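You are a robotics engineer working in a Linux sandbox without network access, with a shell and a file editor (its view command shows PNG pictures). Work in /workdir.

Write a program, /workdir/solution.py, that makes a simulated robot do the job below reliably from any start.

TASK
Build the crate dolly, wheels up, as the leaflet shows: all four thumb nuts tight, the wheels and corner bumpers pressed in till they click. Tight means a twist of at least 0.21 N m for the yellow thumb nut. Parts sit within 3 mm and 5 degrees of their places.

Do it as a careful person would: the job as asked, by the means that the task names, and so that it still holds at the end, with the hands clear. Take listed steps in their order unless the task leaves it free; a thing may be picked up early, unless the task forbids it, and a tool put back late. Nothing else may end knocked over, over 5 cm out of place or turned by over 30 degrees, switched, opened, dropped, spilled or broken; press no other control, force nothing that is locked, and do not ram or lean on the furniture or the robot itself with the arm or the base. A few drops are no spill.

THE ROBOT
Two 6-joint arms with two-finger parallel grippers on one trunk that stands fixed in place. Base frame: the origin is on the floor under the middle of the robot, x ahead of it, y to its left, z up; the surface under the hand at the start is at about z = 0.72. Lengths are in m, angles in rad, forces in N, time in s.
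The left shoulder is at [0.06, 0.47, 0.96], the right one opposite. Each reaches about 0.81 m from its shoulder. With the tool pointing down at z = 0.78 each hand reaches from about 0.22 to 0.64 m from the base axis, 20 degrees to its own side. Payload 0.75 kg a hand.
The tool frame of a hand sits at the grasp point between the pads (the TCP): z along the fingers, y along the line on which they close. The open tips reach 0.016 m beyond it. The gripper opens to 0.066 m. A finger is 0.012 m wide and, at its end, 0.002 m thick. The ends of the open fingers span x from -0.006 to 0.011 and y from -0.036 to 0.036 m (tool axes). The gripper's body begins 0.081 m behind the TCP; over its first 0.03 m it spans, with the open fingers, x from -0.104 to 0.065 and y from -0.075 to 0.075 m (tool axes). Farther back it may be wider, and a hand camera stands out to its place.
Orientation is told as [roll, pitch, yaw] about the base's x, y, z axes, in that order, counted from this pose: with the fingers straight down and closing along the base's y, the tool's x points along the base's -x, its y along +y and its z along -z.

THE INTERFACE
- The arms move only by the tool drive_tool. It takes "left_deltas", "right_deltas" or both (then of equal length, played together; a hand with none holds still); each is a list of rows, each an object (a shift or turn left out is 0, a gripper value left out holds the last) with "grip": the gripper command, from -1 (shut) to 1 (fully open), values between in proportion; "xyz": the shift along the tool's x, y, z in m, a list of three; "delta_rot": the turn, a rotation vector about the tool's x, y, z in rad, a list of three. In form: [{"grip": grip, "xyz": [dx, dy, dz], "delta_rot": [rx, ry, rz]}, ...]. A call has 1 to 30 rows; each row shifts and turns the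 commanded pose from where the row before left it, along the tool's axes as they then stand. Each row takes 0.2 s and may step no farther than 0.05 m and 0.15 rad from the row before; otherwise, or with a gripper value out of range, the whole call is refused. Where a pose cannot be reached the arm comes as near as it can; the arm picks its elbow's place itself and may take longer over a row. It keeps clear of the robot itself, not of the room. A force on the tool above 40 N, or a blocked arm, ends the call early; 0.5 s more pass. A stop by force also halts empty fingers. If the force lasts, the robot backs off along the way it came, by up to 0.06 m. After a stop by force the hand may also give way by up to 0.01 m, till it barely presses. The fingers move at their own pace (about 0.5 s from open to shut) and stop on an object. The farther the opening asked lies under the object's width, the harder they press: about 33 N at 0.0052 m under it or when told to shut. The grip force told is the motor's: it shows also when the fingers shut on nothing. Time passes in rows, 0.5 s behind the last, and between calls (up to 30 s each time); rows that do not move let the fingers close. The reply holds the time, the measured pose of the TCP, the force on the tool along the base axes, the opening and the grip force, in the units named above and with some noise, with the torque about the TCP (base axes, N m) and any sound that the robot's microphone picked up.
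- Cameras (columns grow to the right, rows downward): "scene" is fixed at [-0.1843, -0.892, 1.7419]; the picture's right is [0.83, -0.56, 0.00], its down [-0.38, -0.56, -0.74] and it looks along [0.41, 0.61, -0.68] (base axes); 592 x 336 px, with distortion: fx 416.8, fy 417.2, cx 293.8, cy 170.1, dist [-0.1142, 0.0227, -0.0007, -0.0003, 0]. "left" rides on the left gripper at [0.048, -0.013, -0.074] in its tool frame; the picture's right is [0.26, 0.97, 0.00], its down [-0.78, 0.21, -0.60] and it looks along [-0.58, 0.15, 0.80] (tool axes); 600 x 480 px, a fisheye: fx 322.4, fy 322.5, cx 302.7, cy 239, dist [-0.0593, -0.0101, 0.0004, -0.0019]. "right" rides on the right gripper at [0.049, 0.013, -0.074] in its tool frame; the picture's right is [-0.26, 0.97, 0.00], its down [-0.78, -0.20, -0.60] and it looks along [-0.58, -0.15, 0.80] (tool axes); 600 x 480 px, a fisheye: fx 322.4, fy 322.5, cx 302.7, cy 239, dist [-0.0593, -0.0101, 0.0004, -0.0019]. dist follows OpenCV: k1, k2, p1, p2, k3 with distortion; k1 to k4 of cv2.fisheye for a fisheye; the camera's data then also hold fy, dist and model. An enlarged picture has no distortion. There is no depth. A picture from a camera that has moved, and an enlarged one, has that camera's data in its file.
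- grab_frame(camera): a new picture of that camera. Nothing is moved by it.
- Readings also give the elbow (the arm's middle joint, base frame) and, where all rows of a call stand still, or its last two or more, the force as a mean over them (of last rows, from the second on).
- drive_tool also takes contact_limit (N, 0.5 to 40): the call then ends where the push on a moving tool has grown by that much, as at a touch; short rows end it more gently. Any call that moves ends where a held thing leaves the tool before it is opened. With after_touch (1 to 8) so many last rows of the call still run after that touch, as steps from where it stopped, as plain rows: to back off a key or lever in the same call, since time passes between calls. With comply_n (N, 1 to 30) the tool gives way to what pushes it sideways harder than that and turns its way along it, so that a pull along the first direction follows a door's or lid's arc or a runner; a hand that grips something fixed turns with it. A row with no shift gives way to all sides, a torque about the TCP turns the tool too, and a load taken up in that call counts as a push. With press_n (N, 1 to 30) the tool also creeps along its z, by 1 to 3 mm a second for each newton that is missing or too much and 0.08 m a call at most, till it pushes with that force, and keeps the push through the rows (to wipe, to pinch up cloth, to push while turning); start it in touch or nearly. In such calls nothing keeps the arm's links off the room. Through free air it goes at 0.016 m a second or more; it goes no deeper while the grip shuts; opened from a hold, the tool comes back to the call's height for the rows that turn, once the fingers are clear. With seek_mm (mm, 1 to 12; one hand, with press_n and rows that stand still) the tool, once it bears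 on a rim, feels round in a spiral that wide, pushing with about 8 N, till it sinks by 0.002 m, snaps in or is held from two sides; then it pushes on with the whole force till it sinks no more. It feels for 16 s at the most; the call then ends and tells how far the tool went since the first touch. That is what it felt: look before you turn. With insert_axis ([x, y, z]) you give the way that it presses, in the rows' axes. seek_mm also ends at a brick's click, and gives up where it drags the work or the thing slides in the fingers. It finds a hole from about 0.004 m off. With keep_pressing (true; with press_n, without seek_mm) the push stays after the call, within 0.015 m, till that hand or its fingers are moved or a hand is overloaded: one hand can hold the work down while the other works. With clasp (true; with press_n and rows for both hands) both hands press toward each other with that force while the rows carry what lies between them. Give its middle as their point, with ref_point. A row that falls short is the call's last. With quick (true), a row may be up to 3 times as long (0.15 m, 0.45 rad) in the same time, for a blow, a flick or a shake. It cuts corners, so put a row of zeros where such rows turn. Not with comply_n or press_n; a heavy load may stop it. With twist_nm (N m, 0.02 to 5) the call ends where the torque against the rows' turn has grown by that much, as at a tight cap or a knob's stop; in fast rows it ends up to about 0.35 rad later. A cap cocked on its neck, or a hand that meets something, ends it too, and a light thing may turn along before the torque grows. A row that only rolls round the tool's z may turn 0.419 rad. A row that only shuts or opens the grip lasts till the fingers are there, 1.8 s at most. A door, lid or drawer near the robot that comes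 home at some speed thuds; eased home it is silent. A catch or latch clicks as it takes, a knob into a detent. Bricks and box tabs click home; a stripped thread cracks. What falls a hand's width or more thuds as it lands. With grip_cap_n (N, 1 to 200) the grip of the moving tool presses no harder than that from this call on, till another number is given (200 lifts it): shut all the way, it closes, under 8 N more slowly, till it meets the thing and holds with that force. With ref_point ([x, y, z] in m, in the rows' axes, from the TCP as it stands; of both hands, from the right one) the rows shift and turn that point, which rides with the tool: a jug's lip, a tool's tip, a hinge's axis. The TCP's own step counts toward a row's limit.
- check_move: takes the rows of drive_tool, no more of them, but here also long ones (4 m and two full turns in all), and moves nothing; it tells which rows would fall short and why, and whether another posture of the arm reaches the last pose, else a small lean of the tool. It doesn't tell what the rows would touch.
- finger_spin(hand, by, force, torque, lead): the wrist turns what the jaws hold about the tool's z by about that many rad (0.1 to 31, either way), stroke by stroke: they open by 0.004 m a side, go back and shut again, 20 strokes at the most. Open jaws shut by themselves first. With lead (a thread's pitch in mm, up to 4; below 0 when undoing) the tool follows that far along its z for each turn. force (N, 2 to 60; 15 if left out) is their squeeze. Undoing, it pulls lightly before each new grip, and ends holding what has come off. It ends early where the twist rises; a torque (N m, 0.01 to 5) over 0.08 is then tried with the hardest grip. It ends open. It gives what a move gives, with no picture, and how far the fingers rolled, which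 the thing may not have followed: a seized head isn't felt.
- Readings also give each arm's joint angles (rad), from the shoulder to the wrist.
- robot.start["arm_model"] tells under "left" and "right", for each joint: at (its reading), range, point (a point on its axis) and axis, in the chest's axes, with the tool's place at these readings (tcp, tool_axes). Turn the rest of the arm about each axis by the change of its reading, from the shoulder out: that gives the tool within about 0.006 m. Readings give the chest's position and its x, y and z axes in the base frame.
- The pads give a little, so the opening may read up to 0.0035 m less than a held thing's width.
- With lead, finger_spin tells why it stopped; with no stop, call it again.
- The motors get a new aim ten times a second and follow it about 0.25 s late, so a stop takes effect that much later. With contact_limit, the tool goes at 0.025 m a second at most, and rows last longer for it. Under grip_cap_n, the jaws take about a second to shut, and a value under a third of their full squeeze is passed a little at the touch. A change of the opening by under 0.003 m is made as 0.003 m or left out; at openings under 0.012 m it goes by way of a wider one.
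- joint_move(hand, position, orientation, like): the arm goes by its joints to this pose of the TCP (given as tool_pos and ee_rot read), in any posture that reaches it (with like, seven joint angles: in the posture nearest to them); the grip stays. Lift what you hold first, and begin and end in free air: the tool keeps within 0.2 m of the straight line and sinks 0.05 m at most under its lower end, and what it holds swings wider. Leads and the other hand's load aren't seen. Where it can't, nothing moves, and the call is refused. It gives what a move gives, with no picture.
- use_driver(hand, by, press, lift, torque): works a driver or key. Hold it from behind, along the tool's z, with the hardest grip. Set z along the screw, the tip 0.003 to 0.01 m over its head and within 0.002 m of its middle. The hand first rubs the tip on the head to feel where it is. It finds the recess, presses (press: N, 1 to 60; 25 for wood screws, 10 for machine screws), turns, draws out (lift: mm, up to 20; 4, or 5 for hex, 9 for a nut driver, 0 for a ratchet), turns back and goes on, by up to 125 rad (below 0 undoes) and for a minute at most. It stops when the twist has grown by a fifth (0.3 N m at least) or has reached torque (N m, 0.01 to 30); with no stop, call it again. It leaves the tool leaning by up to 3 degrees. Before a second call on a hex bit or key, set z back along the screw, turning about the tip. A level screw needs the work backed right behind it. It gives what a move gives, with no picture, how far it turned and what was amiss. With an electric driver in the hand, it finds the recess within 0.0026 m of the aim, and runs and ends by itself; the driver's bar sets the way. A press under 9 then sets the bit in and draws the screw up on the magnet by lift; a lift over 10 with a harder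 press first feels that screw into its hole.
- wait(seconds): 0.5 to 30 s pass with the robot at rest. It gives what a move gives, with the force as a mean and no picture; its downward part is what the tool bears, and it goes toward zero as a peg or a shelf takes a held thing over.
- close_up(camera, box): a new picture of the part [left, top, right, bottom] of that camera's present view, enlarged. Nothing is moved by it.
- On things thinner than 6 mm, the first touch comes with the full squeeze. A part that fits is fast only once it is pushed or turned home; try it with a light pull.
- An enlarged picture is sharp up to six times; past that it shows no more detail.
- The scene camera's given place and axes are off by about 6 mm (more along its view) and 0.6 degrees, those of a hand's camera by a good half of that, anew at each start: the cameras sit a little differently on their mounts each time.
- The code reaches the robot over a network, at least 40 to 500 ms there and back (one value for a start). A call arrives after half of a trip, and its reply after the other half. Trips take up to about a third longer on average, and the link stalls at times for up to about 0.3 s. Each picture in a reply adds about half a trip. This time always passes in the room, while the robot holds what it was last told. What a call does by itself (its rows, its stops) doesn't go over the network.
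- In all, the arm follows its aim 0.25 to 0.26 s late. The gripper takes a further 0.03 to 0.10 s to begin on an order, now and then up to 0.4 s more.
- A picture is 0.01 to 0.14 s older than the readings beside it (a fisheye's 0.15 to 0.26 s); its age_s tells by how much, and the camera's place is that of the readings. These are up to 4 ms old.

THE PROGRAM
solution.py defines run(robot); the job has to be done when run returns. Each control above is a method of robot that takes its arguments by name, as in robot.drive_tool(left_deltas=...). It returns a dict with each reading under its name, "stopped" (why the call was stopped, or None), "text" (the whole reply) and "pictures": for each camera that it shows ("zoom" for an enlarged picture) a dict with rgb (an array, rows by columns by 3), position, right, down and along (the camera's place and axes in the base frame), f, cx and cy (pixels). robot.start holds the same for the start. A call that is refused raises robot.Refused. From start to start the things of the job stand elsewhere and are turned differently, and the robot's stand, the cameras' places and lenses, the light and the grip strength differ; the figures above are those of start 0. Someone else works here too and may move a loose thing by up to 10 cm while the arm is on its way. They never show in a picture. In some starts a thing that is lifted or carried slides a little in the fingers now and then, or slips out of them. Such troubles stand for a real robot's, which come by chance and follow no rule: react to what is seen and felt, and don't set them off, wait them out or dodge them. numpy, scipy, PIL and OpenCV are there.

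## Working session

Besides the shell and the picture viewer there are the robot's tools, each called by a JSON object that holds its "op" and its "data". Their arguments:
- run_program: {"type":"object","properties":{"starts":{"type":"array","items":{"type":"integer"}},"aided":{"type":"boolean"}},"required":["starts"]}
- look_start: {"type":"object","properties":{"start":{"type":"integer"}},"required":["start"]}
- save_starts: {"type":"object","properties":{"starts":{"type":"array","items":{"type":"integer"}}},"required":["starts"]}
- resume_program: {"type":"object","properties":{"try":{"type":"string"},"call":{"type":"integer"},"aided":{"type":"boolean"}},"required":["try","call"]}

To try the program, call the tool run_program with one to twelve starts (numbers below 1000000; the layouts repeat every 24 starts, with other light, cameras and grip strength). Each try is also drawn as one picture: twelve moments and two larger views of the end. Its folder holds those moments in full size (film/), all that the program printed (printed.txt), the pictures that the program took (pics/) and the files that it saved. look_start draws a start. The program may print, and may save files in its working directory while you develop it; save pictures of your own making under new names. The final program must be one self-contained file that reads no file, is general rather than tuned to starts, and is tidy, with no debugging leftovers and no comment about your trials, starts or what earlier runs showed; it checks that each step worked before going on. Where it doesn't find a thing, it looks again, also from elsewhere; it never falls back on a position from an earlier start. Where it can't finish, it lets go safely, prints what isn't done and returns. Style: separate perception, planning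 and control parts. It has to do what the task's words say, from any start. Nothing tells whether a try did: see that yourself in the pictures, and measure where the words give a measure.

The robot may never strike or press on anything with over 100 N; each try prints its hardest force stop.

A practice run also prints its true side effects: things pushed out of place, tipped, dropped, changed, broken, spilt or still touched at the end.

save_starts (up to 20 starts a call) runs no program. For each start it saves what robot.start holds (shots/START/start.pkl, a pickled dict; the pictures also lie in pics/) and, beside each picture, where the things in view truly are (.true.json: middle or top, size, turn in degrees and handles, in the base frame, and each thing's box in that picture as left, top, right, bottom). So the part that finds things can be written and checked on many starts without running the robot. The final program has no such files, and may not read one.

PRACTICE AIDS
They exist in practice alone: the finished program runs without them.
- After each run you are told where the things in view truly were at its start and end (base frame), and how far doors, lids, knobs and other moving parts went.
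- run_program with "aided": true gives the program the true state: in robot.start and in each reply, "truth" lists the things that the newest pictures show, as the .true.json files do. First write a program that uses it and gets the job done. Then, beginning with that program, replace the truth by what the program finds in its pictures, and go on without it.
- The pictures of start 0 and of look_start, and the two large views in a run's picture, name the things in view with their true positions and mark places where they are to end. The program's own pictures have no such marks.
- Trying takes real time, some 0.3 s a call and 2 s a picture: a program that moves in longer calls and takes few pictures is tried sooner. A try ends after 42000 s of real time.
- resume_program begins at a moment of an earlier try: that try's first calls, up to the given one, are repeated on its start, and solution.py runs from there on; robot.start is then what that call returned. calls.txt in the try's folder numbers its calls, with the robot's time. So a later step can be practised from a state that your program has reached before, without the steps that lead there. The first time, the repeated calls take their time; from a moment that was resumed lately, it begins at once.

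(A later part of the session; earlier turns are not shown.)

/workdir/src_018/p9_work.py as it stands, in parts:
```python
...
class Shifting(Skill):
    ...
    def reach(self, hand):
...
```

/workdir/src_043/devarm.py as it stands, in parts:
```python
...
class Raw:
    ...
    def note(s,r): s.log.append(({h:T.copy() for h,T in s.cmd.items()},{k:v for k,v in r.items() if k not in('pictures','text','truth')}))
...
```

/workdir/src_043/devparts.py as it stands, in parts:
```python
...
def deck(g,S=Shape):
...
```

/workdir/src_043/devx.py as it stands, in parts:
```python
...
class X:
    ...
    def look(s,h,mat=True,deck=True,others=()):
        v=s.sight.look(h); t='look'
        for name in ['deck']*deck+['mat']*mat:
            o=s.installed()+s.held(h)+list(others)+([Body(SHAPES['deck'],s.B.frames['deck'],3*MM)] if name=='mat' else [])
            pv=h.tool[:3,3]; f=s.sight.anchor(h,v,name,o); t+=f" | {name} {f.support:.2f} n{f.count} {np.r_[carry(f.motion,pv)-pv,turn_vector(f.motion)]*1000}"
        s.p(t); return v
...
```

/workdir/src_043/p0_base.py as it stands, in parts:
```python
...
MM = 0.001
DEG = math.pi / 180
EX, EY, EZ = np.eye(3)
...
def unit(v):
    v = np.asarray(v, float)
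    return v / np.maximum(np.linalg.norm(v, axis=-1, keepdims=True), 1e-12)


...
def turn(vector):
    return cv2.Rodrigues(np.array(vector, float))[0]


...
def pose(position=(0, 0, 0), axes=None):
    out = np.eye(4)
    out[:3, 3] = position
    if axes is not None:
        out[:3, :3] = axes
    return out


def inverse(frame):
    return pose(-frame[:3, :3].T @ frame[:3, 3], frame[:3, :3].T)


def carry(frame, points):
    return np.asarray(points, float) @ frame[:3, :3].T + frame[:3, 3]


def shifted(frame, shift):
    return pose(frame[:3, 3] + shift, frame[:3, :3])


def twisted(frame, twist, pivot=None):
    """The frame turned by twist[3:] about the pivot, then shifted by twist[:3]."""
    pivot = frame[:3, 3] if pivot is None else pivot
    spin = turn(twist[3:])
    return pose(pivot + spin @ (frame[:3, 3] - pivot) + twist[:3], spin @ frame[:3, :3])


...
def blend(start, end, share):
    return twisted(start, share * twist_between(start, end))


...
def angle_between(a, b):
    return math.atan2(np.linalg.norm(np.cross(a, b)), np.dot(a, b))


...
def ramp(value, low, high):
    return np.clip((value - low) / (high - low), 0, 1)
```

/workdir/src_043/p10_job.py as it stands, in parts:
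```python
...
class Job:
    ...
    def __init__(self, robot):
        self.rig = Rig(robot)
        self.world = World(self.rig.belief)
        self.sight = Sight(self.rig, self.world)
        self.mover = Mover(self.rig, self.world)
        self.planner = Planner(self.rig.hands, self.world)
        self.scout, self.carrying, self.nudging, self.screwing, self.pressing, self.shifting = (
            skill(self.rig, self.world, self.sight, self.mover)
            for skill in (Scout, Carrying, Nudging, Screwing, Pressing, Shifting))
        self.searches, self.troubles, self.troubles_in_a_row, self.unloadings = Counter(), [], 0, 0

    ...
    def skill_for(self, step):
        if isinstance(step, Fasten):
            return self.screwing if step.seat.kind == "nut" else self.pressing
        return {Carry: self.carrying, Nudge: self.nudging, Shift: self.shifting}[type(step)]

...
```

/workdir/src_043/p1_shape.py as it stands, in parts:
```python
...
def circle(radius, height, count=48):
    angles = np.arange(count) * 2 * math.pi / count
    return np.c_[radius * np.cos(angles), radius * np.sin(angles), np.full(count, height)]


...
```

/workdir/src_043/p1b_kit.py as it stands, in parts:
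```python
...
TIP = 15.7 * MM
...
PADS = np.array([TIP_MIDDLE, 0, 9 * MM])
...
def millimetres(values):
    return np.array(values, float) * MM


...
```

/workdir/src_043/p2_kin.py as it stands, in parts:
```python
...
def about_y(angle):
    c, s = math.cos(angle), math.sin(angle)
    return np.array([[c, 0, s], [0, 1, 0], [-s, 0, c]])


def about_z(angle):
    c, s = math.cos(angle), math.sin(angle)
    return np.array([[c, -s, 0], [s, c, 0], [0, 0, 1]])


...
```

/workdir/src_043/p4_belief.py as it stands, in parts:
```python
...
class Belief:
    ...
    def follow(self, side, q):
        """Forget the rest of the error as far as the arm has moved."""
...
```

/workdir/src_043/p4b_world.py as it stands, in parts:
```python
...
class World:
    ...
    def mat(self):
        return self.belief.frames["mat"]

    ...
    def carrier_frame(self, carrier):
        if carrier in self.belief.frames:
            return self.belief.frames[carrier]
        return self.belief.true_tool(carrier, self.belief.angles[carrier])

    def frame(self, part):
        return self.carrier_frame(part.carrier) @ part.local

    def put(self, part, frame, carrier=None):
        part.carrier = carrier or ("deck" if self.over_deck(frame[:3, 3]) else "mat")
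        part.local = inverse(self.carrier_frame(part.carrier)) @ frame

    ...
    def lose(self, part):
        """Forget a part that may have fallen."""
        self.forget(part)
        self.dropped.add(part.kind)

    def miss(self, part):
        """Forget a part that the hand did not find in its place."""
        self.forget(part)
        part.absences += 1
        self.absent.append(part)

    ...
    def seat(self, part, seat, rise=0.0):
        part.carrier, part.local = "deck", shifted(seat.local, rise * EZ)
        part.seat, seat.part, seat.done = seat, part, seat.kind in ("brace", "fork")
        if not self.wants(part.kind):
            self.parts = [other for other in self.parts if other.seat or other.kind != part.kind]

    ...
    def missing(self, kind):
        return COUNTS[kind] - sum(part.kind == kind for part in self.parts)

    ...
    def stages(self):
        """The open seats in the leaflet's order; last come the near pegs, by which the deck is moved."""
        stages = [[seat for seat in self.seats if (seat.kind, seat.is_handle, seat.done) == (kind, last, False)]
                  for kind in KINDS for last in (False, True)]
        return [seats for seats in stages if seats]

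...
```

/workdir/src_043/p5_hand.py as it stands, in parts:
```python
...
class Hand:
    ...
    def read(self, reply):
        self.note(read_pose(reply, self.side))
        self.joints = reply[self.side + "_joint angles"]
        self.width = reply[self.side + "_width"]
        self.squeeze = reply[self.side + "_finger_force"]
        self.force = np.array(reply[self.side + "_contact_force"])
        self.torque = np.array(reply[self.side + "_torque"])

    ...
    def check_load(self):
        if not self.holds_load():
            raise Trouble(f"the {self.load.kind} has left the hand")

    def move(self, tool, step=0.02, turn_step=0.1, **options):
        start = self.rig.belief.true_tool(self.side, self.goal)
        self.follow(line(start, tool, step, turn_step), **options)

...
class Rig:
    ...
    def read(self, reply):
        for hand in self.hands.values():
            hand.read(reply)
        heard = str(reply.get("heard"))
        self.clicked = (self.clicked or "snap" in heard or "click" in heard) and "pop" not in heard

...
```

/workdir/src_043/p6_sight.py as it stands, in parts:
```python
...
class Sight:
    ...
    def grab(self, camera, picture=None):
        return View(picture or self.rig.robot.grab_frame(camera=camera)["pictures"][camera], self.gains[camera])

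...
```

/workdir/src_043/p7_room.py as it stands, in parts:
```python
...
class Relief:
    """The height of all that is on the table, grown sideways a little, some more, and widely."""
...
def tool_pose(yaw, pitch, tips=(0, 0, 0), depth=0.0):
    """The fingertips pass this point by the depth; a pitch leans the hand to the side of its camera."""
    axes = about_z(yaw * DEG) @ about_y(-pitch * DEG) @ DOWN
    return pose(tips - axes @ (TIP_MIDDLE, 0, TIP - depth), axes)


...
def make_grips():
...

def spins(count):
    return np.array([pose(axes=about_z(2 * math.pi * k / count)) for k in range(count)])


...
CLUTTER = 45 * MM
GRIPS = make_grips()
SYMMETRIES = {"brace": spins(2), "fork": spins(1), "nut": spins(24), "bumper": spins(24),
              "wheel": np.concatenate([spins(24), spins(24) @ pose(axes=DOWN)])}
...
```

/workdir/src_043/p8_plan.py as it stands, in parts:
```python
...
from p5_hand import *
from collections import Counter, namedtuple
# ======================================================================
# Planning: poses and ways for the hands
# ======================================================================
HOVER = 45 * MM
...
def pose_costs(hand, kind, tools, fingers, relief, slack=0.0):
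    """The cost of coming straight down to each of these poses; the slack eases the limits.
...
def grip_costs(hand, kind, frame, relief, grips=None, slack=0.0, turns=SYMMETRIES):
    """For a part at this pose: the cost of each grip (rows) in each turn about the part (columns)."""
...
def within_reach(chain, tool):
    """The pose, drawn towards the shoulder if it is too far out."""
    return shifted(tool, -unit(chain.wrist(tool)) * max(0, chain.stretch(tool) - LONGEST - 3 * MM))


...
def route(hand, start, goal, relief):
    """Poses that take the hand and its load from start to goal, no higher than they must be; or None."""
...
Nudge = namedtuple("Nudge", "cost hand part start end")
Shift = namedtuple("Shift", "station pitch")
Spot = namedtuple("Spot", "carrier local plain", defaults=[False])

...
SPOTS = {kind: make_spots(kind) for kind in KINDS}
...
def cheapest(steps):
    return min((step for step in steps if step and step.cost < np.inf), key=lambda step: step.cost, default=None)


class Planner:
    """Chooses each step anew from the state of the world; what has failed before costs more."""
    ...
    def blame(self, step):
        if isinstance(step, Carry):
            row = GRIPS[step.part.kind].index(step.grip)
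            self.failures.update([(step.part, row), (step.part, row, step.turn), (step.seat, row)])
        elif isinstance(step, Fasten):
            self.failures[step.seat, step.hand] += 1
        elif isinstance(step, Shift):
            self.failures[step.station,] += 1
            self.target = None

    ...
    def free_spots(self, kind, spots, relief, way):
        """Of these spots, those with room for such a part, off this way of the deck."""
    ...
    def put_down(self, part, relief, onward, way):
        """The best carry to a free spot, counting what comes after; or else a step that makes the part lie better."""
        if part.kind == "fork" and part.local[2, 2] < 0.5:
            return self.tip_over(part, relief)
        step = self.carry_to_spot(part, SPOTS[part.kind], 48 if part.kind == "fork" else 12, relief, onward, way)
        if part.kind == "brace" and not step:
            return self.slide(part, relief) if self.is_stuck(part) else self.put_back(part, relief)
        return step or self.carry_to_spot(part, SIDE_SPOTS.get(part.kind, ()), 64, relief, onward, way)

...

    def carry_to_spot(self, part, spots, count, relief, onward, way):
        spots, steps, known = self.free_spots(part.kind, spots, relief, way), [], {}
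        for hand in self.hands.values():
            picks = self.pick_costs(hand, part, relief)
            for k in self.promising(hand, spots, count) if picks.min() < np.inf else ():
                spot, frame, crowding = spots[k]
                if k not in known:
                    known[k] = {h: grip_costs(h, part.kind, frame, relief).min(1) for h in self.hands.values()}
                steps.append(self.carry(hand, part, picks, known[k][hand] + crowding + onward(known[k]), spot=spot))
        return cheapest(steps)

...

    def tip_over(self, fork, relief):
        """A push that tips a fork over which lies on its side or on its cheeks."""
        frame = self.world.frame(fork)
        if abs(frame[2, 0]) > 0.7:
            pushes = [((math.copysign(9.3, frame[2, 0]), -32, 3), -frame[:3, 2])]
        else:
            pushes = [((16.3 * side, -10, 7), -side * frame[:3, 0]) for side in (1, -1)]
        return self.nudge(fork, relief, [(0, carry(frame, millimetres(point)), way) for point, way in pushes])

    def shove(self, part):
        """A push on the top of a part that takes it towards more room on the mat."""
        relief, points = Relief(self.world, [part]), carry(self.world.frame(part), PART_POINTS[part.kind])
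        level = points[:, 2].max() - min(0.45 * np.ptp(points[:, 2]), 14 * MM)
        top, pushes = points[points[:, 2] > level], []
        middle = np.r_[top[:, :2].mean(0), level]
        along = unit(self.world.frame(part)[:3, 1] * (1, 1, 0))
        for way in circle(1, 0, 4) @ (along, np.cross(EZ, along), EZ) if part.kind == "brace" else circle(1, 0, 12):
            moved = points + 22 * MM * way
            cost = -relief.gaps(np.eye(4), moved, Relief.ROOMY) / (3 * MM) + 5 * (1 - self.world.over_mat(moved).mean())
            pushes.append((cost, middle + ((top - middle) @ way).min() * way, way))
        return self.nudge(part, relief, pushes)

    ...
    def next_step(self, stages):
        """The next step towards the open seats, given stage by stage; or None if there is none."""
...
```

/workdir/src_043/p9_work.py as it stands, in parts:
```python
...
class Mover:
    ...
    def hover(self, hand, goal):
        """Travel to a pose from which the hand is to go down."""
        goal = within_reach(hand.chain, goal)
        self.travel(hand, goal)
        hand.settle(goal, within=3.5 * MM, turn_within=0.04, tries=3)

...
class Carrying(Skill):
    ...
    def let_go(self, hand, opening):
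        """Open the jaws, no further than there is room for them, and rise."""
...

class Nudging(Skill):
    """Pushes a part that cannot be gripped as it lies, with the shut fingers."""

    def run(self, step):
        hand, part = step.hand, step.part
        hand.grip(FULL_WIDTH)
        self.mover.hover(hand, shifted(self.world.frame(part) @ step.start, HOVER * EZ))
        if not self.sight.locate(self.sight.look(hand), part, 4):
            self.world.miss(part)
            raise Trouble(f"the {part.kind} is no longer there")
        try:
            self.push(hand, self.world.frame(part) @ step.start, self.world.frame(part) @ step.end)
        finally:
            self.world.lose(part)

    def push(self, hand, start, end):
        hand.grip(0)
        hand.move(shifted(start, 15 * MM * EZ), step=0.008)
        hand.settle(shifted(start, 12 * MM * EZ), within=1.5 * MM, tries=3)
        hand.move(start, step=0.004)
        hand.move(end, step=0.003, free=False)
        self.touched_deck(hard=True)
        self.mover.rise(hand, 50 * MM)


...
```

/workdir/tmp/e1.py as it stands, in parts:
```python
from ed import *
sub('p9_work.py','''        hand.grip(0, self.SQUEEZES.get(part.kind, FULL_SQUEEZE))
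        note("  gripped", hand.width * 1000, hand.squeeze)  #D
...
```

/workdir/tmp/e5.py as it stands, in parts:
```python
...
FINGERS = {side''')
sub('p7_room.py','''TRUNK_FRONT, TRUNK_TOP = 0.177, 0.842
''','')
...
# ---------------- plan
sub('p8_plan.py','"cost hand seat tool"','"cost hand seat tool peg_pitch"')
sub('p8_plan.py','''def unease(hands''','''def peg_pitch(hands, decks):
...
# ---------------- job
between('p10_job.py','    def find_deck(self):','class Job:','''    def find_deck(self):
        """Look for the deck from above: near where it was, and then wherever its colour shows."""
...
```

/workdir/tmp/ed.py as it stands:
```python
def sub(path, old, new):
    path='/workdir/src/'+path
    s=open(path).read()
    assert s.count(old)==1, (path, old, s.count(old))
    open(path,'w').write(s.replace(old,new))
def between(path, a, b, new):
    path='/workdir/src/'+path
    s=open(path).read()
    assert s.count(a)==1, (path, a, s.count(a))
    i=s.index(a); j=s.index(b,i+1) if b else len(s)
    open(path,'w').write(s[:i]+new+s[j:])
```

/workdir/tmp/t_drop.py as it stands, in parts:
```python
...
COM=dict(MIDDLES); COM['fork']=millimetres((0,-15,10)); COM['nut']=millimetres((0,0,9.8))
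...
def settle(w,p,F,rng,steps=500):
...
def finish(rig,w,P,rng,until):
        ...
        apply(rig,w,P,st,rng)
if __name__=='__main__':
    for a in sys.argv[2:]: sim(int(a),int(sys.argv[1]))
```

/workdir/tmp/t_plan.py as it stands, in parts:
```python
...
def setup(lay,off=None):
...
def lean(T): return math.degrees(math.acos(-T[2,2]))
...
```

```bash
cd /workdir/tmp; cat ed.py; python3 - <<'E'
from ed import *
sub('p7_room.py','''def spins(count):''','''class RightingGrip(Grip):
    """A grip on a fallen fork, which is set down on its tail with this tilt and swings flat between the pads.

    The path holds the tool's poses during that swing, in the frame of the fork as it then stands.
    """

    TAIL = millimetres((0, -76.8, 0))

    def __init__(self, yaw, pitch, middle, tilt):
        middle, tilt = millimetres(middle), tilt * DEG
        super().__init__(tool_pose(yaw, pitch, middle, TIP - PADS[2]), 32.6 * MM, 4 * tilt ** 2)
        tilted = [twisted(self.tool, (0, 0, 0, angle, 0, 0), self.TAIL) for angle in np.linspace(tilt, 0, 21)]
        self.path = np.array([shifted(tilted[0], carry(tool, PADS) - carry(tilted[0], PADS)) for tool in tilted])


def righting_grips():
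    """Across a fork that lies on its cheeks, and along the upper cheek of one that lies on its side."""
    across = [RightingGrip(-90 * sign, sign * pitch, (0, 0, 18), pitch - lean)
              for sign in (1, -1) for pitch in range(95, 166, 10) for lean in (40, 52)]
    along = [RightingGrip(90 + 90 * side * sign, sign * pitch, (15 * side, 0, 24), 0)
             for side in (1, -1) for sign in (1, -1) for pitch in (25, 35, 45, 55)]
    return across + along


def spins(count):''')
sub('p7_room.py','''GRIPS = make_grips()
''','''GRIPS, RIGHTING_GRIPS = make_grips(), righting_grips()
''')
sub('p8_plan.py','''Shift = namedtuple("Shift", "station pitch")
''','''StandUp = namedtuple("StandUp", "cost hand part grip spot")
Shift = namedtuple("Shift", "station pitch")
''')
sub('p8_plan.py','''        elif isinstance(step, Shift):
            self.failures[step.station,] += 1''','''        elif isinstance(step, StandUp):
            self.failures[step.grip, step.hand] += 1
        elif isinstance(step, Shift):
            self.failures[step.station,] += 1''')
sub('p8_plan.py','''            return self.tip_over(part, relief)
''','''            return self.stand_up(part, relief, way) or self.shove(part)
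''')
s=open('../src/p8_plan.py').read()
a=s.index('    def tip_over('); b=s.index('    def shove(')
s=s[:a]+s[b:]
a=s.index('    def carry_to_spot(')
s=s[:a]+'''    def stand_up(self, fork, relief, way):
        """The best way to turn a fallen fork upright onto the mat; or None."""
        spots, steps = self.free_spots("fork", [spot for spot in SPOTS["fork"] if spot.plain], relief, way), []
        frames = np.array([frame for _, frame, _ in spots])
        for hand, grip in product(self.hands.values(), RIGHTING_GRIPS if spots else ()):
            pick = grip_costs(hand, "fork", self.world.frame(fork), relief, [grip], self.slack).min()
            if pick < np.inf:
                puts = pose_costs(hand, "fork", frames[:, None] @ grip.path[::10], grip.fingers, relief).mean(1)
                costs = pick + puts + [cost for _, _, cost in spots] + self.failures[grip, hand]
                steps.append(StandUp(costs.min(), hand, fork, grip, spots[costs.argmin()][0]))
        return cheapest(steps)

'''+s[a:]
open('../src/p8_plan.py','w').write(s)
sub('p8_plan.py','''from collections import Counter, namedtuple
''','''from collections import Counter, namedtuple
from itertools import product
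''')
sub('p9_work.py','''class Nudging(Skill):''','''class Righting(Carrying):
    """Stands a fallen fork up: the hand leans over with it, and the mat swings it the rest of the way."""

    LIGHT_SQUEEZE = 13

    def run(self, step):
        def path(rise):
            return self.world.mat @ shifted(step.spot.local, rise * EZ) @ step.grip.path

        hand = step.hand
        self.pick(hand, step.part, step.grip, 0)
        self.mover.hover(hand, path(25 * MM)[0])
        self.sight.look(hand)
        hand.check_load()
        hand.move(path(0)[0], step=0.004, free=False)
        hand.grip(0, self.LIGHT_SQUEEZE)
        note("  touch", hand.force, hand.width * 1000)  #D
        hand.follow(path(-2 * MM), free=False)
        note("  swung", hand.force, hand.width * 1000, hand.miss(path(0)[-1]) * 1000); self.sight.grab(hand.side)  #D
        self.world.lose(step.part)
        self.let_go(hand, step.grip.opening)


class Nudging(Skill):''')
sub('p10_job.py','''        self.scout, self.carrying, self.nudging, self.screwing, self.pressing, self.shifting = (
            skill(self.rig, self.world, self.sight, self.mover)
            for skill in (Scout, Carrying, Nudging, Screwing, Pressing, Shifting))''','''        self.scout, self.carrying, self.righting, self.nudging, self.screwing, self.pressing, self.shifting = (
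            skill(self.rig, self.world, self.sight, self.mover)
            for skill in (Scout, Carrying, Righting, Nudging, Screwing, Pressing, Shifting))''')
sub('p10_job.py','''{Carry: self.carrying, Nudge: self.nudging, Shift: self.shifting}''','''{Carry: self.carrying, StandUp: self.righting, Nudge: self.nudging, Shift: self.shifting}''')
E
cat t_plan.py | head -40; cat ../build.py; grep -n "def twisted" -A8 ../src/p0_base.py
```

```text
def sub(path, old, new):
    path='/workdir/src/'+path
    s=open(path).read()
    assert s.count(old)==1, (path, old, s.count(old))
    open(path,'w').write(s.replace(old,new))
def between(path, a, b, new):
    path='/workdir/src/'+path
    s=open(path).read()
    assert s.count(a)==1, (path, a, s.count(a))
    i=s.index(a); j=s.index(b,i+1) if b else len(s)
    open(path,'w').write(s[:i]+new+s[j:])
import sys; sys.path.insert(0,'/workdir/src')
import pickle,time,types
from p6_sight import *
from p8_plan import *
OFF={0:(0,0),2:(0,0),9:(0,0),11:(0,0),17:(0,0),1:(0,-.05),4:(0,.05),20:(0,.05),13:(0,-.1),3:(.05,.05),7:(.05,.05),12:(.05,.05),15:(.05,.05),16:(.05,.05),21:(.05,0),23:(.05,0),8:(.05,-.05),22:(.05,-.05),6:(.05,-.1),5:(.1,.05),14:(.1,.05),18:(.1,.1),19:(.1,-.05),10:(.1,-.1)}
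def setup(lay,off=None):
    rig=Rig(types.SimpleNamespace(start=pickle.load(open('/workdir/shots/0/start.pkl','rb')))); w=World(rig.belief); Sight(rig,w); o=OFF[lay] if off is None else off
    M=pose((.441+o[0],-.03+o[1],.726)); rig.belief.frames['mat']=M; rig.belief.frames['deck']=M@DECK_HOME
    _,parts=pickle.load(open(f'/workdir/tmp/layout{lay}.pkl','rb'))
    for y in (-.172,.172): w.parts.append(Part('brace','mat',pose((BLOCK_X,y,BLOCK_HEIGHT)),.8))
    for k,F in parts:
        if k=='brace' or (k!='wheel' and F[2,2]<.7) or F[0,3]+.441+OFF[lay][0]<.243: continue
        w.parts.append(Part(k,'mat',F,.8))
    return rig,w
def lean(T): return math.degrees(math.acos(-T[2,2]))
def sim(lay,off=None):
    rig,w=setup(lay,off); P=Planner(rig.hands,w); out=[]; t=time.time(); at={s:tool_pose(0,0,(.3,.5*g,.95)) for s,g in (('left',1),('right',-1))}
    out.append(str([len(w.loose(k)) for k in KINDS])); rises=[]
    def go(h,T):
        r=route(h,at[h.side],T,Relief(w)); at[h.side]=T
        if r is None: out.append('NOROUTE')
        elif h.load: rises.append(max(x[2,3] for x in r))
    for n in range(70):
        stages=w.stages()
        if not stages: break
        if not w.loose(stages[0][0].kind) and not any(s.part for s in stages[0]):
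            out.append('MISSING '+stages[0][0].kind)
            for s in stages[0]: s.done=True
            continue
        st=P.next_step(stages)
        if st is None:
            out.append('STUCK '+stages[0][0].kind+str([s.name for s in stages[0]])+str([(p.local[:3,3]*1000).round() for p in w.loose(stages[0][0].kind)]))
            for s in stages[0]: s.done=True
        elif isinstance(st,Shift): rig.belief.frames['deck']=w.mat@resting_deck(st.station); out.append("<<%d,%d p%d>>"%(*np.round(np.array(st.station)*1000),st.pitch))
        elif isinstance(st,Fasten): st.seat.done=True; out.append('f%s%s'%(st.hand.side[0],round(lean(w.deck@st.tool)) if st.tool is not None else 'P%s'%st.peg_pitch))
        else:
            h,p=st.hand,st.part; T=w.frame(p)@PICK_TURNS[p.kind][st.turn]@st.grip.tool; a=lean(T); go(h,shifted(T,HOVER*EZ))
            F=w.deck@st.seat.local if st.seat else w.carrier_frame(st.spot.carrier)@st.spot.local
            p.carrier=h.side; p.local=inverse(st.grip.tool); h.load=p; h.width=st.grip.width
            c=grip_costs(h,p.kind,F,Relief(w))[GRIPS[p.kind].index(st.grip)]; T=F@SYMMETRIES[p.kind][c.argmin()]@st.grip.tool; go(h,shifted(T,HOVER*EZ)); h.load=None
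"""build.py dev|final : put src/p*.py together into solution.py"""
import re,sys
ORDER='p0_base p1_shape p2_kin p1b_kit p3_view p4_belief p4b_world p6_sight p7_room p8_plan p5_hand p9_work p10_job'.split()
dev=sys.argv[1]=='dev'
out=[]
for name in ORDER:
    lines=[]
    for line in open('/workdir/src/%s.py'%name).read().split('\n'):
        if re.match(r'from (p\d\w*|devlog|collections|contextlib|functools|itertools) import',line): continue
        if line.endswith('#D') and not dev: continue
        if line.lstrip().startswith('#R '):
            if dev: continue
            line=line.replace('#R ','')
        lines.append(line)
    out.append('\n'.join(lines).strip('\n'))
text='\n\n\n'.join(out)+'\n'
text=text.replace('import math\n','import math\nfrom collections import Counter, namedtuple\nfrom contextlib import contextmanager, suppress\nfrom functools import cache\nfrom itertools import combinations, permutations, product\n',1)
text=re.sub(r'\n{4,}','\n\n\n',text)
if dev:
    text=text.replace('\ndef run(robot):','\ndef run_job(robot):')+open('/workdir/src/devtail.py').read()
open(sys.argv[2] if len(sys.argv)>2 else '/workdir/solution.py','w').write(text)
print(len(text.split('\n')),'lines')
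62:def twisted(frame, twist, pivot=None):
63-    """The frame turned by twist[3:] about the pivot, then shifted by twist[:3]."""
64-    pivot = frame[:3, 3] if pivot is None else pivot
65-    spin = turn(twist[3:])
66-    return pose(pivot + spin @ (frame[:3, 3] - pivot) + twist[:3], spin @ frame[:3, :3])
67-
68-
69-def twist_between(start, end):
70-    return np.r_[end[:3, 3] - start[:3, 3], turn_vector(end[:3, :3] @ start[:3, :3].T)]
```

```bash
cd /workdir/tmp; cat > t_fork.py <<'E'
from t_drop import *
import t_drop
def app(rig,w,P,st,rng):
    if isinstance(st,StandUp):
        h,p=st.hand,st.part; T=w.frame(p)@st.grip.tool; a=lean(T)
        r0=route(h,tool_pose(0,0,(.3,math.copysign(.5,h.chain.shoulder[1]),.94)),within_reach(h.chain,shifted(T,HOVER*EZ)),Relief(w))
        p.carrier=h.side; p.local=inverse(st.grip.tool); h.load=p; h.width=st.grip.width
        path=w.mat@st.spot.local@st.grip.path
        r=route(h,within_reach(h.chain,shifted(T,30*MM*EZ)),shifted(path[0],25*MM*EZ),Relief(w)); h.load=None
        tilt=angle_between((path[0]@p.local)[:3,2],EZ)/DEG
        w.put(p,w.mat@st.spot.local,'mat')
        return 'UP(%d>%d t%d c%.1f%s%s)'%(a,lean(path[0]),tilt,st.cost,'' if r else ' NOROUTE','' if r0 else ' NOROUTE0')
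    if isinstance(st,Nudge):
        p=st.part; F=w.frame(p); d=(F@st.end)[:3,3]-(F@st.start)[:3,3]; P.nudges+=1
        w.put(p,settle(w,p,shifted(F,d-unit(d)*10*MM),rng)); return 'SHOVE>t%.0f'%(angle_between(w.frame(p)[:3,2],EZ)/DEG)
    return apply0(rig,w,P,st,rng)
apply0=t_drop.apply; t_drop.apply=app
def sim(lay,seed):
    rng=np.random.default_rng(seed*100+lay); rig,w=setup(lay); P=Planner(rig.hands,w)
    if w.missing('fork')>0: return
    while w.stages()[0][0].kind in('brace','fork'):
        st=P.next_step(w.stages())
        if isinstance(st,Carry) and st.part.kind=='fork':
            r2,w2,P2,p=copy.deepcopy((rig,w,P,st.part)); a=w2.frame(p); b=w.deck@st.seat.local if st.seat else w.carrier_frame(st.spot.carrier)@st.spot.local
            F=blend(a,b,rng.random()); mode=rng.integers(2)
            F=pose(F[:3,3]+rng.normal(0,.015,3),about_z(rng.uniform(0,7))@(turn(EX*149*DEG) if mode else about_y(rng.choice([1,-1])*math.pi/2)))@pose(-COM['fork'])
            w2.put(p,settle(w2,p,F,rng)); p.tumbled=True; t=time.time(); F=w2.frame(p); loc=p.local.copy(); car=p.carrier
            saved=pickle.dumps((r2.belief,w2,p))
            ok,out=finish(r2,w2,P2,rng,lambda:p.seat is not None)
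            print('OK ' if ok else 'BAD',lay,car,loc[:3,3]*1000,'up',(F[2,:3]*100),'%.0fs'%(time.time()-t),' '.join(o for o in out if o!='f'),flush=True)
            if not ok: open('badf_%d_%d_%d.pkl'%(lay,seed,abs(loc[1,3]*1000)),'wb').write(saved)
        app(rig,w,P,st,rng)
if __name__=='__main__':
    for a in sys.argv[2:]: sim(int(a),int(sys.argv[1]))
E
timeout 280 python3 t_fork.py 1 0 1 2 3 4 5 6 7 8 > tf_a.txt 2>&1 & timeout 280 python3 t_fork.py 1 10 12 14 16 18 19 20 22 > tf_b.txt 2>&1; wait; cat tf_a.txt tf_b.txt | cut -c1-170
```

```text
BAD 0 deck [  80. -163.   24.] up [100.   0.   0.] 23s SHOVE>t90 SHOVE>t91 Lfo Lfo Rfo SHOVE>t93 SHOVE>t90 SHOVE>t90 SHOVE>t90 SHOVE>t90 SHOVE>t90 SHOVE>t90 SHOVE>t90 SHO
OK  0 deck [ 36. 175.  42.] up [ -0.  40. -92.] 1s UP(51>40 t65 c10.9) Lfo Rfo Lfo
OK  0 mat [-53. 221.  16.] up [-100.   -0.   -7.] 3s Rfo SHOVE>t94 SHOVE>t94 SHOVE>t94 SHOVE>t94 SHOVE>t94 SHOVE>t94 UP(39>54 t0 c8.5) Lfo
OK  0 deck [ -43. -156.   42.] up [-19.  47. -86.] 0s UP(47>40 t65 c10.7) Rfo
OK  1 deck [  88. -134.   45.] up [-28.  24. -93.] 1s SHOVE>t149 UP(56>40 t54 c9.6) Rfo Lfo Rfo
BAD 1 deck [-98. 171.  17.] up [-100.    0.   -9.] 24s Rfo Lfo SHOVE>t98 SHOVE>t98 SHOVE>t118 SHOVE>t94 SHOVE>t94 SHOVE>t94 SHOVE>t94 SHOVE>t94 SHOVE>t94 SHOVE>t94 SHOVE>
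OK  1 deck [   6. -144.   20.] up [100.  -0.   0.] 0s Lfo UP(54>35 t0 c5.2) Rfo
OK  1 mat [ 85. 214.  16.] up [-100.   -0.   -7.] 0s UP(39>54 t0 c7.2) Lfo
OK  2 mat [  81. -244.   40.] up [  0.  49. -87.] 1s Rfo Lfo Lfo UP(25>52 t73 c11.7) Rfo
OK  2 mat [ 74. 212.  43.] up [ -0.  26. -97.] 1s Rfo Lfo UP(30>39 t95 c14.1) Lfo
OK  2 deck [ -47. -149.   25.] up [-99.  10.  -7.] 0s UP(49>45 t0 c6.0) Lfo Rfo
OK  2 mat [-50. 304.  40.] up [  0.  49. -87.] 0s UP(45>40 t65 c10.3) Lfo
BAD 3 mat [ -39. -318.   16.] up [-100.    0.   -7.] 22s <<-94,-22>> Lbr Lfo Rfo Lfo SHOVE>t114 SHOVE>t94 SHOVE>t94 SHOVE>t94 SHOVE>t94 SHOVE>t113 SHOVE>t94 SHOVE>t94 SHO
OK  3 mat [  32. -287.   16.] up [-100.   -0.   -7.] 1s Lfo Rfo Lfo SHOVE>t94 UP(49>45 t0 c6.9) Rfo
OK  3 mat [ 11. 199.  40.] up [ -0.  49. -87.] 1s Lfo Rfo UP(5>52 t93 c16.1) Lfo
OK  3 mat [-40. 241.  40.] up [  0.  49. -87.] 0s Rfo UP(35>52 t63 c10.1) Lfo
OK  3 deck [ -45. -142.   25.] up [-100.    9.   -4.] 0s UP(47>45 t0 c5.7) Lfo
OK  4 deck [ 69. 154.  24.] up [100.   0.   0.] 0s UP(45>45 t0 c6.7) Lfo
OK  4 deck [  61. -163.   41.] up [ -0.  45. -89.] 1s UP(28>40 t85 c12.4) Rfo Lfo Rfo
OK  4 mat [ -67. -222.   41.] up [-57.  40. -71.] 1s Lfo SHOVE>t94 UP(39>54 t0 c7.1) Rfo
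OK  4 mat [  2. 220.  42.] up [ -0.  30. -95.] 0s UP(17>40 t105 c16.4) Lfo
OK  5 deck [ 88. 166.  40.] up [ -0.  47. -88.] 1s UP(7>52 t93 c15.0) Lfo Rfo Rfo Lfo
BAD 5 mat [ -12. -216.   29.] up [ 95. -10. -31.] 23s Rfo Lfo SHOVE>t90 SHOVE>t90 SHOVE>t90 SHOVE>t90 SHOVE>t90 SHOVE>t90 SHOVE>t90 SHOVE>t90 SHOVE>t90 SHOVE>t90 SHOVE>t9
BAD 5 deck [ -40. -196.   20.] up [-94.  34.  -9.] 22s Lfo SHOVE>t94 SHOVE>t94 SHOVE>t94 SHOVE>t94 SHOVE>t94 SHOVE>t94 SHOVE>t94 SHOVE>t94 SHOVE>t94 SHOVE>t94 SHOVE>t94 S
OK  5 deck [-75. 157.  43.] up [-25.  46. -85.] 0s UP(48>52 t52 c10.0) Lfo
OK  6 deck [  60. -150.   24.] up [-100.   -0.   -7.] 16s SHOVE>t94 SHOVE>t94 SHOVE>t95 SHOVE>t96 SHOVE>t96 SHOVE>t96 SHOVE>t96 SHOVE>t96 SHOVE>t96 SHOVE>t96 SHOVE>t96 SH
OK  6 deck [-33. 160.  23.] up [100.   5.   1.] 0s UP(54>35 t0 c5.5) Rfo
OK  6 deck [ -49. -111.   43.] up [ 20.  48. -85.] 0s UP(27>52 t73 c11.5) Rfo
OK  6 deck [ 68. 164.  42.] up [  3.  39. -92.] 0s UP(41>52 t63 c11.0) Lfo
OK  7 deck [ 101. -159.   42.] up [ -2.  39. -92.] 1s UP(42>52 t63 c10.8) Lfo Rfo Lfo Rfo
OK  7 mat [-51. 422.  16.] up [100.  -0.   0.] 1s Lfo Rfo UP(54>35 t0 c5.9) Lfo
OK  7 deck [ -22. -182.   36.] up [  3.  69. -72.] 1s Lfo UP(31>52 t52 c8.2) Rfo
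BAD 7 mat [ -8. 253.  16.] up [-100.    0.   -7.] 21s SHOVE>t94 SHOVE>t94 SHOVE>t94 SHOVE>t94 SHOVE>t94 SHOVE>t94 SHOVE>t94 SHOVE>t94 SHOVE>t94 SHOVE>t94 SHOVE>t94 SHOVE>
OK  8 mat [-93. 294.  40.] up [ -0.  49. -87.] 1s UP(35>52 t63 c10.6) Lfo@m!7 <<-94,55>> Rbr Lfo Rfo Lfo
OK  8 mat [ -49. -266.   40.] up [  0.  49. -87.] 1s UP(15>39 t95 c15.1) Rfo@m <<-94,-33>> Rbr Rfo Lfo Rfo
OK  8 mat [ -31. -290.   40.] up [ -0.  49. -87.] 1s <<-94,-33>> Rbr Rfo Lfo Lfo@m!6 Lfo UP(15>39 t95 c14.3) Rfo
BAD 8 deck [  77. -183.   17.] up [-100.    2.  -10.] 21s Rfo Lfo Lfo@m!6 Lfo SHOVE>t94 SHOVE>t94 SHOVE>t94 SHOVE>t94 SHOVE>t94 SHOVE>t94 SHOVE>t94 SHOVE>t94 SHOVE>t94 SH
OK  8 mat [-159.  224.   40.] up [  8.  46. -88.] 1s Rfo Lfo UP(37>39 t75 c11.0) Lfo
OK  8 deck [  -7. -155.   15.] up [93. -1. 37.] 0s UP(33>35 t0 c3.2) Rfo
BAD 8 mat [110. 260.  41.] up [  0.  45. -89.] 22s SHOVE>t151 SHOVE>t151 SHOVE>t151 SHOVE>t151 SHOVE>t151 SHOVE>t151 SHOVE>t151 SHOVE>t151 SHOVE>t151 SHOVE>t151 SHOVE>t15
BAD 8 deck [ 27. 163.  16.] up [-96.  -0.  29.] 20s SHOVE>t88 SHOVE>t88 SHOVE>t97 SHOVE>t94 SHOVE>t94 SHOVE>t94 SHOVE>t94 SHOVE>t94 SHOVE>t94 SHOVE>t94 SHOVE>t94 SHOVE>t9
OK  10 deck [  84. -157.   42.] up [ -3.  40. -92.] 1s UP(51>40 t65 c10.5) Rfo Lfo Rfo
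OK  10 deck [-20. 153.  41.] up [ -1.  42. -91.] 1s Rfo Lfo UP(0>51 t103 c17.3) Lfo
OK  10 mat [ 109. -222.   16.] up [100.   0.   0.] 0s Lfo UP(35>54 t0 c6.9) Rfo
OK  10 mat [ 52. 233.  16.] up [-100.   -0.   -7.] 1s SHOVE>t94 SHOVE>t94 UP(39>54 t0 c11.5) Lfo
OK  12 mat [ -71. -242.   51.] up [-25.  59. -77.] 2s Rfo Lfo Lfo SHOVE>t143 SHOVE>t162 UP(27>39 t95 c14.7) Rfo
OK  12 mat [-22. 200.  43.] up [  0.  26. -97.] 1s Lfo Rfo UP(9>51 t103 c16.7) Lfo
OK  12 deck [ -38. -147.   43.] up [-30.  48. -83.] 1s SHOVE>t153 Lfo UP(27>52 t73 c12.6) Rfo
OK  12 mat [-70. 221.  21.] up [ 98. -18.  -7.] 0s UP(49>45 t0 c8.2) Lfo
OK  14 deck [ 37. 177.  41.] up [  6.  51. -86.] 1s UP(24>40 t85 c13.2) Lfo
BAD 14 mat [  68. -245.   16.] up [100.   0.   0.] 21s Rfo Lfo SHOVE>t90 SHOVE>t90 SHOVE>t90 SHOVE>t90 SHOVE>t90 SHOVE>t90 SHOVE>t90 SHOVE>t90 SHOVE>t99 | | <<-94,44>> | 
OK  14 mat [-111. -200.   42.] up [ -0.  28. -96.] 1s Lfo SHOVE>t151 UP(15>39 t95 c14.3) Rfo
OK  14 mat [-71. 245.  16.] up [100.  -0.  -0.] 0s UP(45>45 t0 c5.0) Lfo
OK  16 mat [ -65. -303.   43.] up [ 21.  48. -85.] 1s Rfo@m <<-94,-22>> Lbr Lfo Rfo Lfo UP(27>52 t73 c11.3) Rfo
OK  16 mat [ 100. -328.   70.] up [ -6.  78. -63.] 1s <<-94,-22>> Lbr Rfo Lfo Lfo UP(34>40 t54 c7.3) Rfo
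OK  16 mat [-106. -328.   40.] up [  0.  49. -87.] 1s Lfo Rfo Lfo UP(25>52 t73 c11.2) Rfo
OK  16 mat [-33. 215.  16.] up [100.   0.   0.] 1s Lfo Rfo UP(45>45 t0 c5.9) Lfo
OK  16 mat [144. 389.  39.] up [ -0.  56. -83.] 0s Rfo UP(18>39 t125 c21.3) Lfo
OK  16 deck [ -42. -112.   41.] up [  2.  47. -88.] 0s UP(37>52 t63 c11.0) Rfo
OK  19 deck [  53. -158.   43.] up [ 17.  47. -87.] 1s UP(37>52 t63 c10.7) Rfo
OK  19 mat [-72. 234.  40.] up [  0.  49. -87.] 1s Rfo Lfo UP(35>39 t75 c11.0) Lfo
OK  19 deck [  -9. -160.   17.] up [-100.    2.   -0.] 0s Lfo UP(35>54 t0 c6.4) Rfo
BAD 19 deck [ 99. 131.  41.] up [ -2.  45. -89.] 22s SHOVE>t114 SHOVE>t96 SHOVE>t94 SHOVE>t94 SHOVE>t94 Lnu@m <<-94,22>> | | <<-94,0>> <<-94,22>> | <<-94,0>> <<-94,22>> |
OK  20 deck [ 77. 140.  24.] up [-100.    0.   -7.] 0s UP(39>54 t0 c6.9) Lfo
OK  20 deck [  43. -190.   40.] up [-13.  46. -88.] 1s UP(28>40 t85 c12.4) Rfo Lfo Rfo
BAD 20 mat [ -42. -235.   16.] up [-100.    0.   -7.] 24s Lfo SHOVE>t94 SHOVE>t94 SHOVE>t94 SHOVE>t94 SHOVE>t94 SHOVE>t94 SHOVE>t94 SHOVE>t94 SHOVE>t94 SHOVE>t94 SHOVE>t9
OK  20 mat [-57. 285.  16.] up [-100.    0.   -7.] 0s UP(39>54 t0 c7.3) Lfo
OK  22 mat [-75. 368.  16.] up [-100.   -0.   -7.] 1s Lfo@m Rbr@d <<-94,55>> Rbr Lfo Rfo Rfo UP(39>54 t0 c6.8) Lfo
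BAD 22 mat [128. 291.  16.] up [-100.   -0.   -7.] 25s Rbr@d <<-94,55>> Rbr Lfo Rfo Rfo SHOVE>t94 SHOVE>t94 SHOVE>t94 SHOVE>t94 SHOVE>t94 SHOVE>t94 SHOVE>t94 SHOVE>t94 SH
OK  22 deck [ 54. 132.  24.] up [100.   1.  -3.] 3s SHOVE>t91 SHOVE>t80 SHOVE>t91 Rfo Lfo Rfo SHOVE>t91 SHOVE>t78 UP(33>45 t0 c5.5) Lfo
OK  22 mat [  13. -153.   17.] up [-100.    0.   -7.] 1s Rfo Lfo UP(49>45 t0 c6.2) Rfo
OK  22 deck [-98. 132.  44.] up [ 24.  41. -88.] 1s UP(41>52 t63 c10.7) Rfo Lfo
OK  22 mat [-133. -175.    0.] up [ -0.  -0. 100.] 0s Rfo
```

```bash
cd /workdir/tmp; python3 - <<'E'
from ed import *
between('p7_room.py','class RightingGrip(Grip):','def spins(count):','''class RightingGrip(Grip):
    """A grip on a fallen fork, which the leaning hand sets down on an edge and lets swing flat between the pads.

    The path holds the tool's poses during that swing, in the frame of the fork as it then stands.
    """

    def __init__(self, middle, edge, pitch, lean):
        yaw, tilt = math.atan2(pitch * edge[1], pitch * edge[0]) / DEG, max(abs(pitch) - lean, 0) * DEG
        super().__init__(tool_pose(yaw, pitch, middle, TIP - PADS[2]), 32.6 * MM, 4 * tilt ** 2)
        pads = [carry(twisted(self.tool, np.r_[0, 0, 0, angle * unit(np.cross(EZ, edge))], edge), PADS)
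                for angle in np.linspace(tilt, 0, 21)]
        first = twisted(self.tool, np.r_[0, 0, 0, tilt * unit(np.cross(EZ, edge))], edge)
        self.path = np.array([shifted(first, point - pads[0]) for point in pads])


def righting_grips():
    """Across a fork that lies on its cheeks, and along the upper cheek of one that lies on its side."""
    holds = [((0, 0, 18), (0, -76.8, 0), range(95, 186, 10))]
    holds += [((15 * side, 0, 24), (-16.3 * side, 0, 0), range(25, 126, 10)) for side in (1, -1)]
    return [RightingGrip(millimetres(middle), millimetres(edge), sign * pitch, lean)
            for middle, edge, pitches in holds for pitch in pitches for sign in (1, -1) for lean in (40, 52)]


''')
sub('p8_plan.py','''        """A push on the top of a part that takes it towards more room on the mat."""''','''        """A push on the top of a part that takes it towards more room on the mat, and into easier reach."""''')
sub('p8_plan.py','''        for way in circle(1, 0, 4) @ (along''','''        away = min((middle[:2] - hand.chain.shoulder[:2] for hand in self.hands.values()), key=np.linalg.norm)
        for way in circle(1, 0, 4) @ (along''')
sub('p8_plan.py','''            pushes.append((cost, middle + ((top''','''            cost += 3 * (1 + way[:2] @ unit(away)) * ramp(np.linalg.norm(away), 0.42, 0.52)
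            pushes.append((cost, middle + ((top''')
E
rm -f badf_*; timeout 280 python3 t_fork.py 1 0 1 2 3 4 5 6 7 8 > tf_a.txt 2>&1 & timeout 280 python3 t_fork.py 1 10 12 14 16 18 19 20 22 > tf_b.txt 2>&1; wait; cat tf_a.txt tf_b.txt | cut -c1-200 | grep -E "BAD|SHOVE|NOROUTE|Error|Trace"; cat tf_a.txt tf_b.txt | grep -c OK
```

```text
OK  0 deck [ -86. -170.   40.] up [ 27.  63. -73.] 1s SHOVE>t139 UP(33>40 t65 c9.7) Rfo
OK  3 mat [ -39. -318.   16.] up [-100.    0.   -7.] 3s <<-94,-22>> Lbr Lfo Rfo Lfo SHOVE>t114 SHOVE>t94 SHOVE>t94 UP(29>40 t25 c3.8) Rfo!8
OK  3 deck [112. 106.  40.] up [ 29.  64. -71.] 3s SHOVE>t135 SHOVE>t135 SHOVE>t138 Lfo Rfo SHOVE>t90 UP(35>39 t14 c4.3) Lfo
OK  3 deck [  23. -135.   40.] up [  3.  50. -87.] 1s SHOVE>t139 UP(24>52 t63 c10.7) Rfo
OK  4 mat [ -67. -222.   41.] up [-57.  40. -71.] 1s Lfo SHOVE>t94 UP(29>40 t25 c4.0) Rfo
OK  6 mat [ 51. 248.  16.] up [100.  -0.  -0.] 1s Lfo Rfo <<-94,-11>> SHOVE>t90 UP(14>40 t35 c4.8) Lfo
OK  8 deck [  77. -183.   17.] up [-100.    2.  -10.] 2s Rfo Lfo Lfo@m!6 Lfo SHOVE>t65 UP(10>39 t14 c2.3) Rfo
OK  12 mat [ -71. -242.   51.] up [-25.  59. -77.] 2s Rfo Lfo Lfo SHOVE>t142 SHOVE>t151 UP(25>52 t73 c11.8) Rfo
OK  12 deck [ -38. -147.   43.] up [-30.  48. -83.] 1s SHOVE>t153 Lfo UP(27>52 t73 c12.6) Rfo
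OK  14 mat [ 46. 242.  16.] up [100.   0.  -0.] 1s SHOVE>t90 UP(15>40 t35 c3.7) Lfo
OK  20 mat [ -6. 239.  21.] up [ 96. -28.  -6.] 1s SHOVE>t92 UP(14>40 t45 c4.8) Lfo
OK  22 mat [-92. 290.   9.] up [-58.   0.  82.] 2s Rfo | | SHOVE>t0 Lfo
73
```

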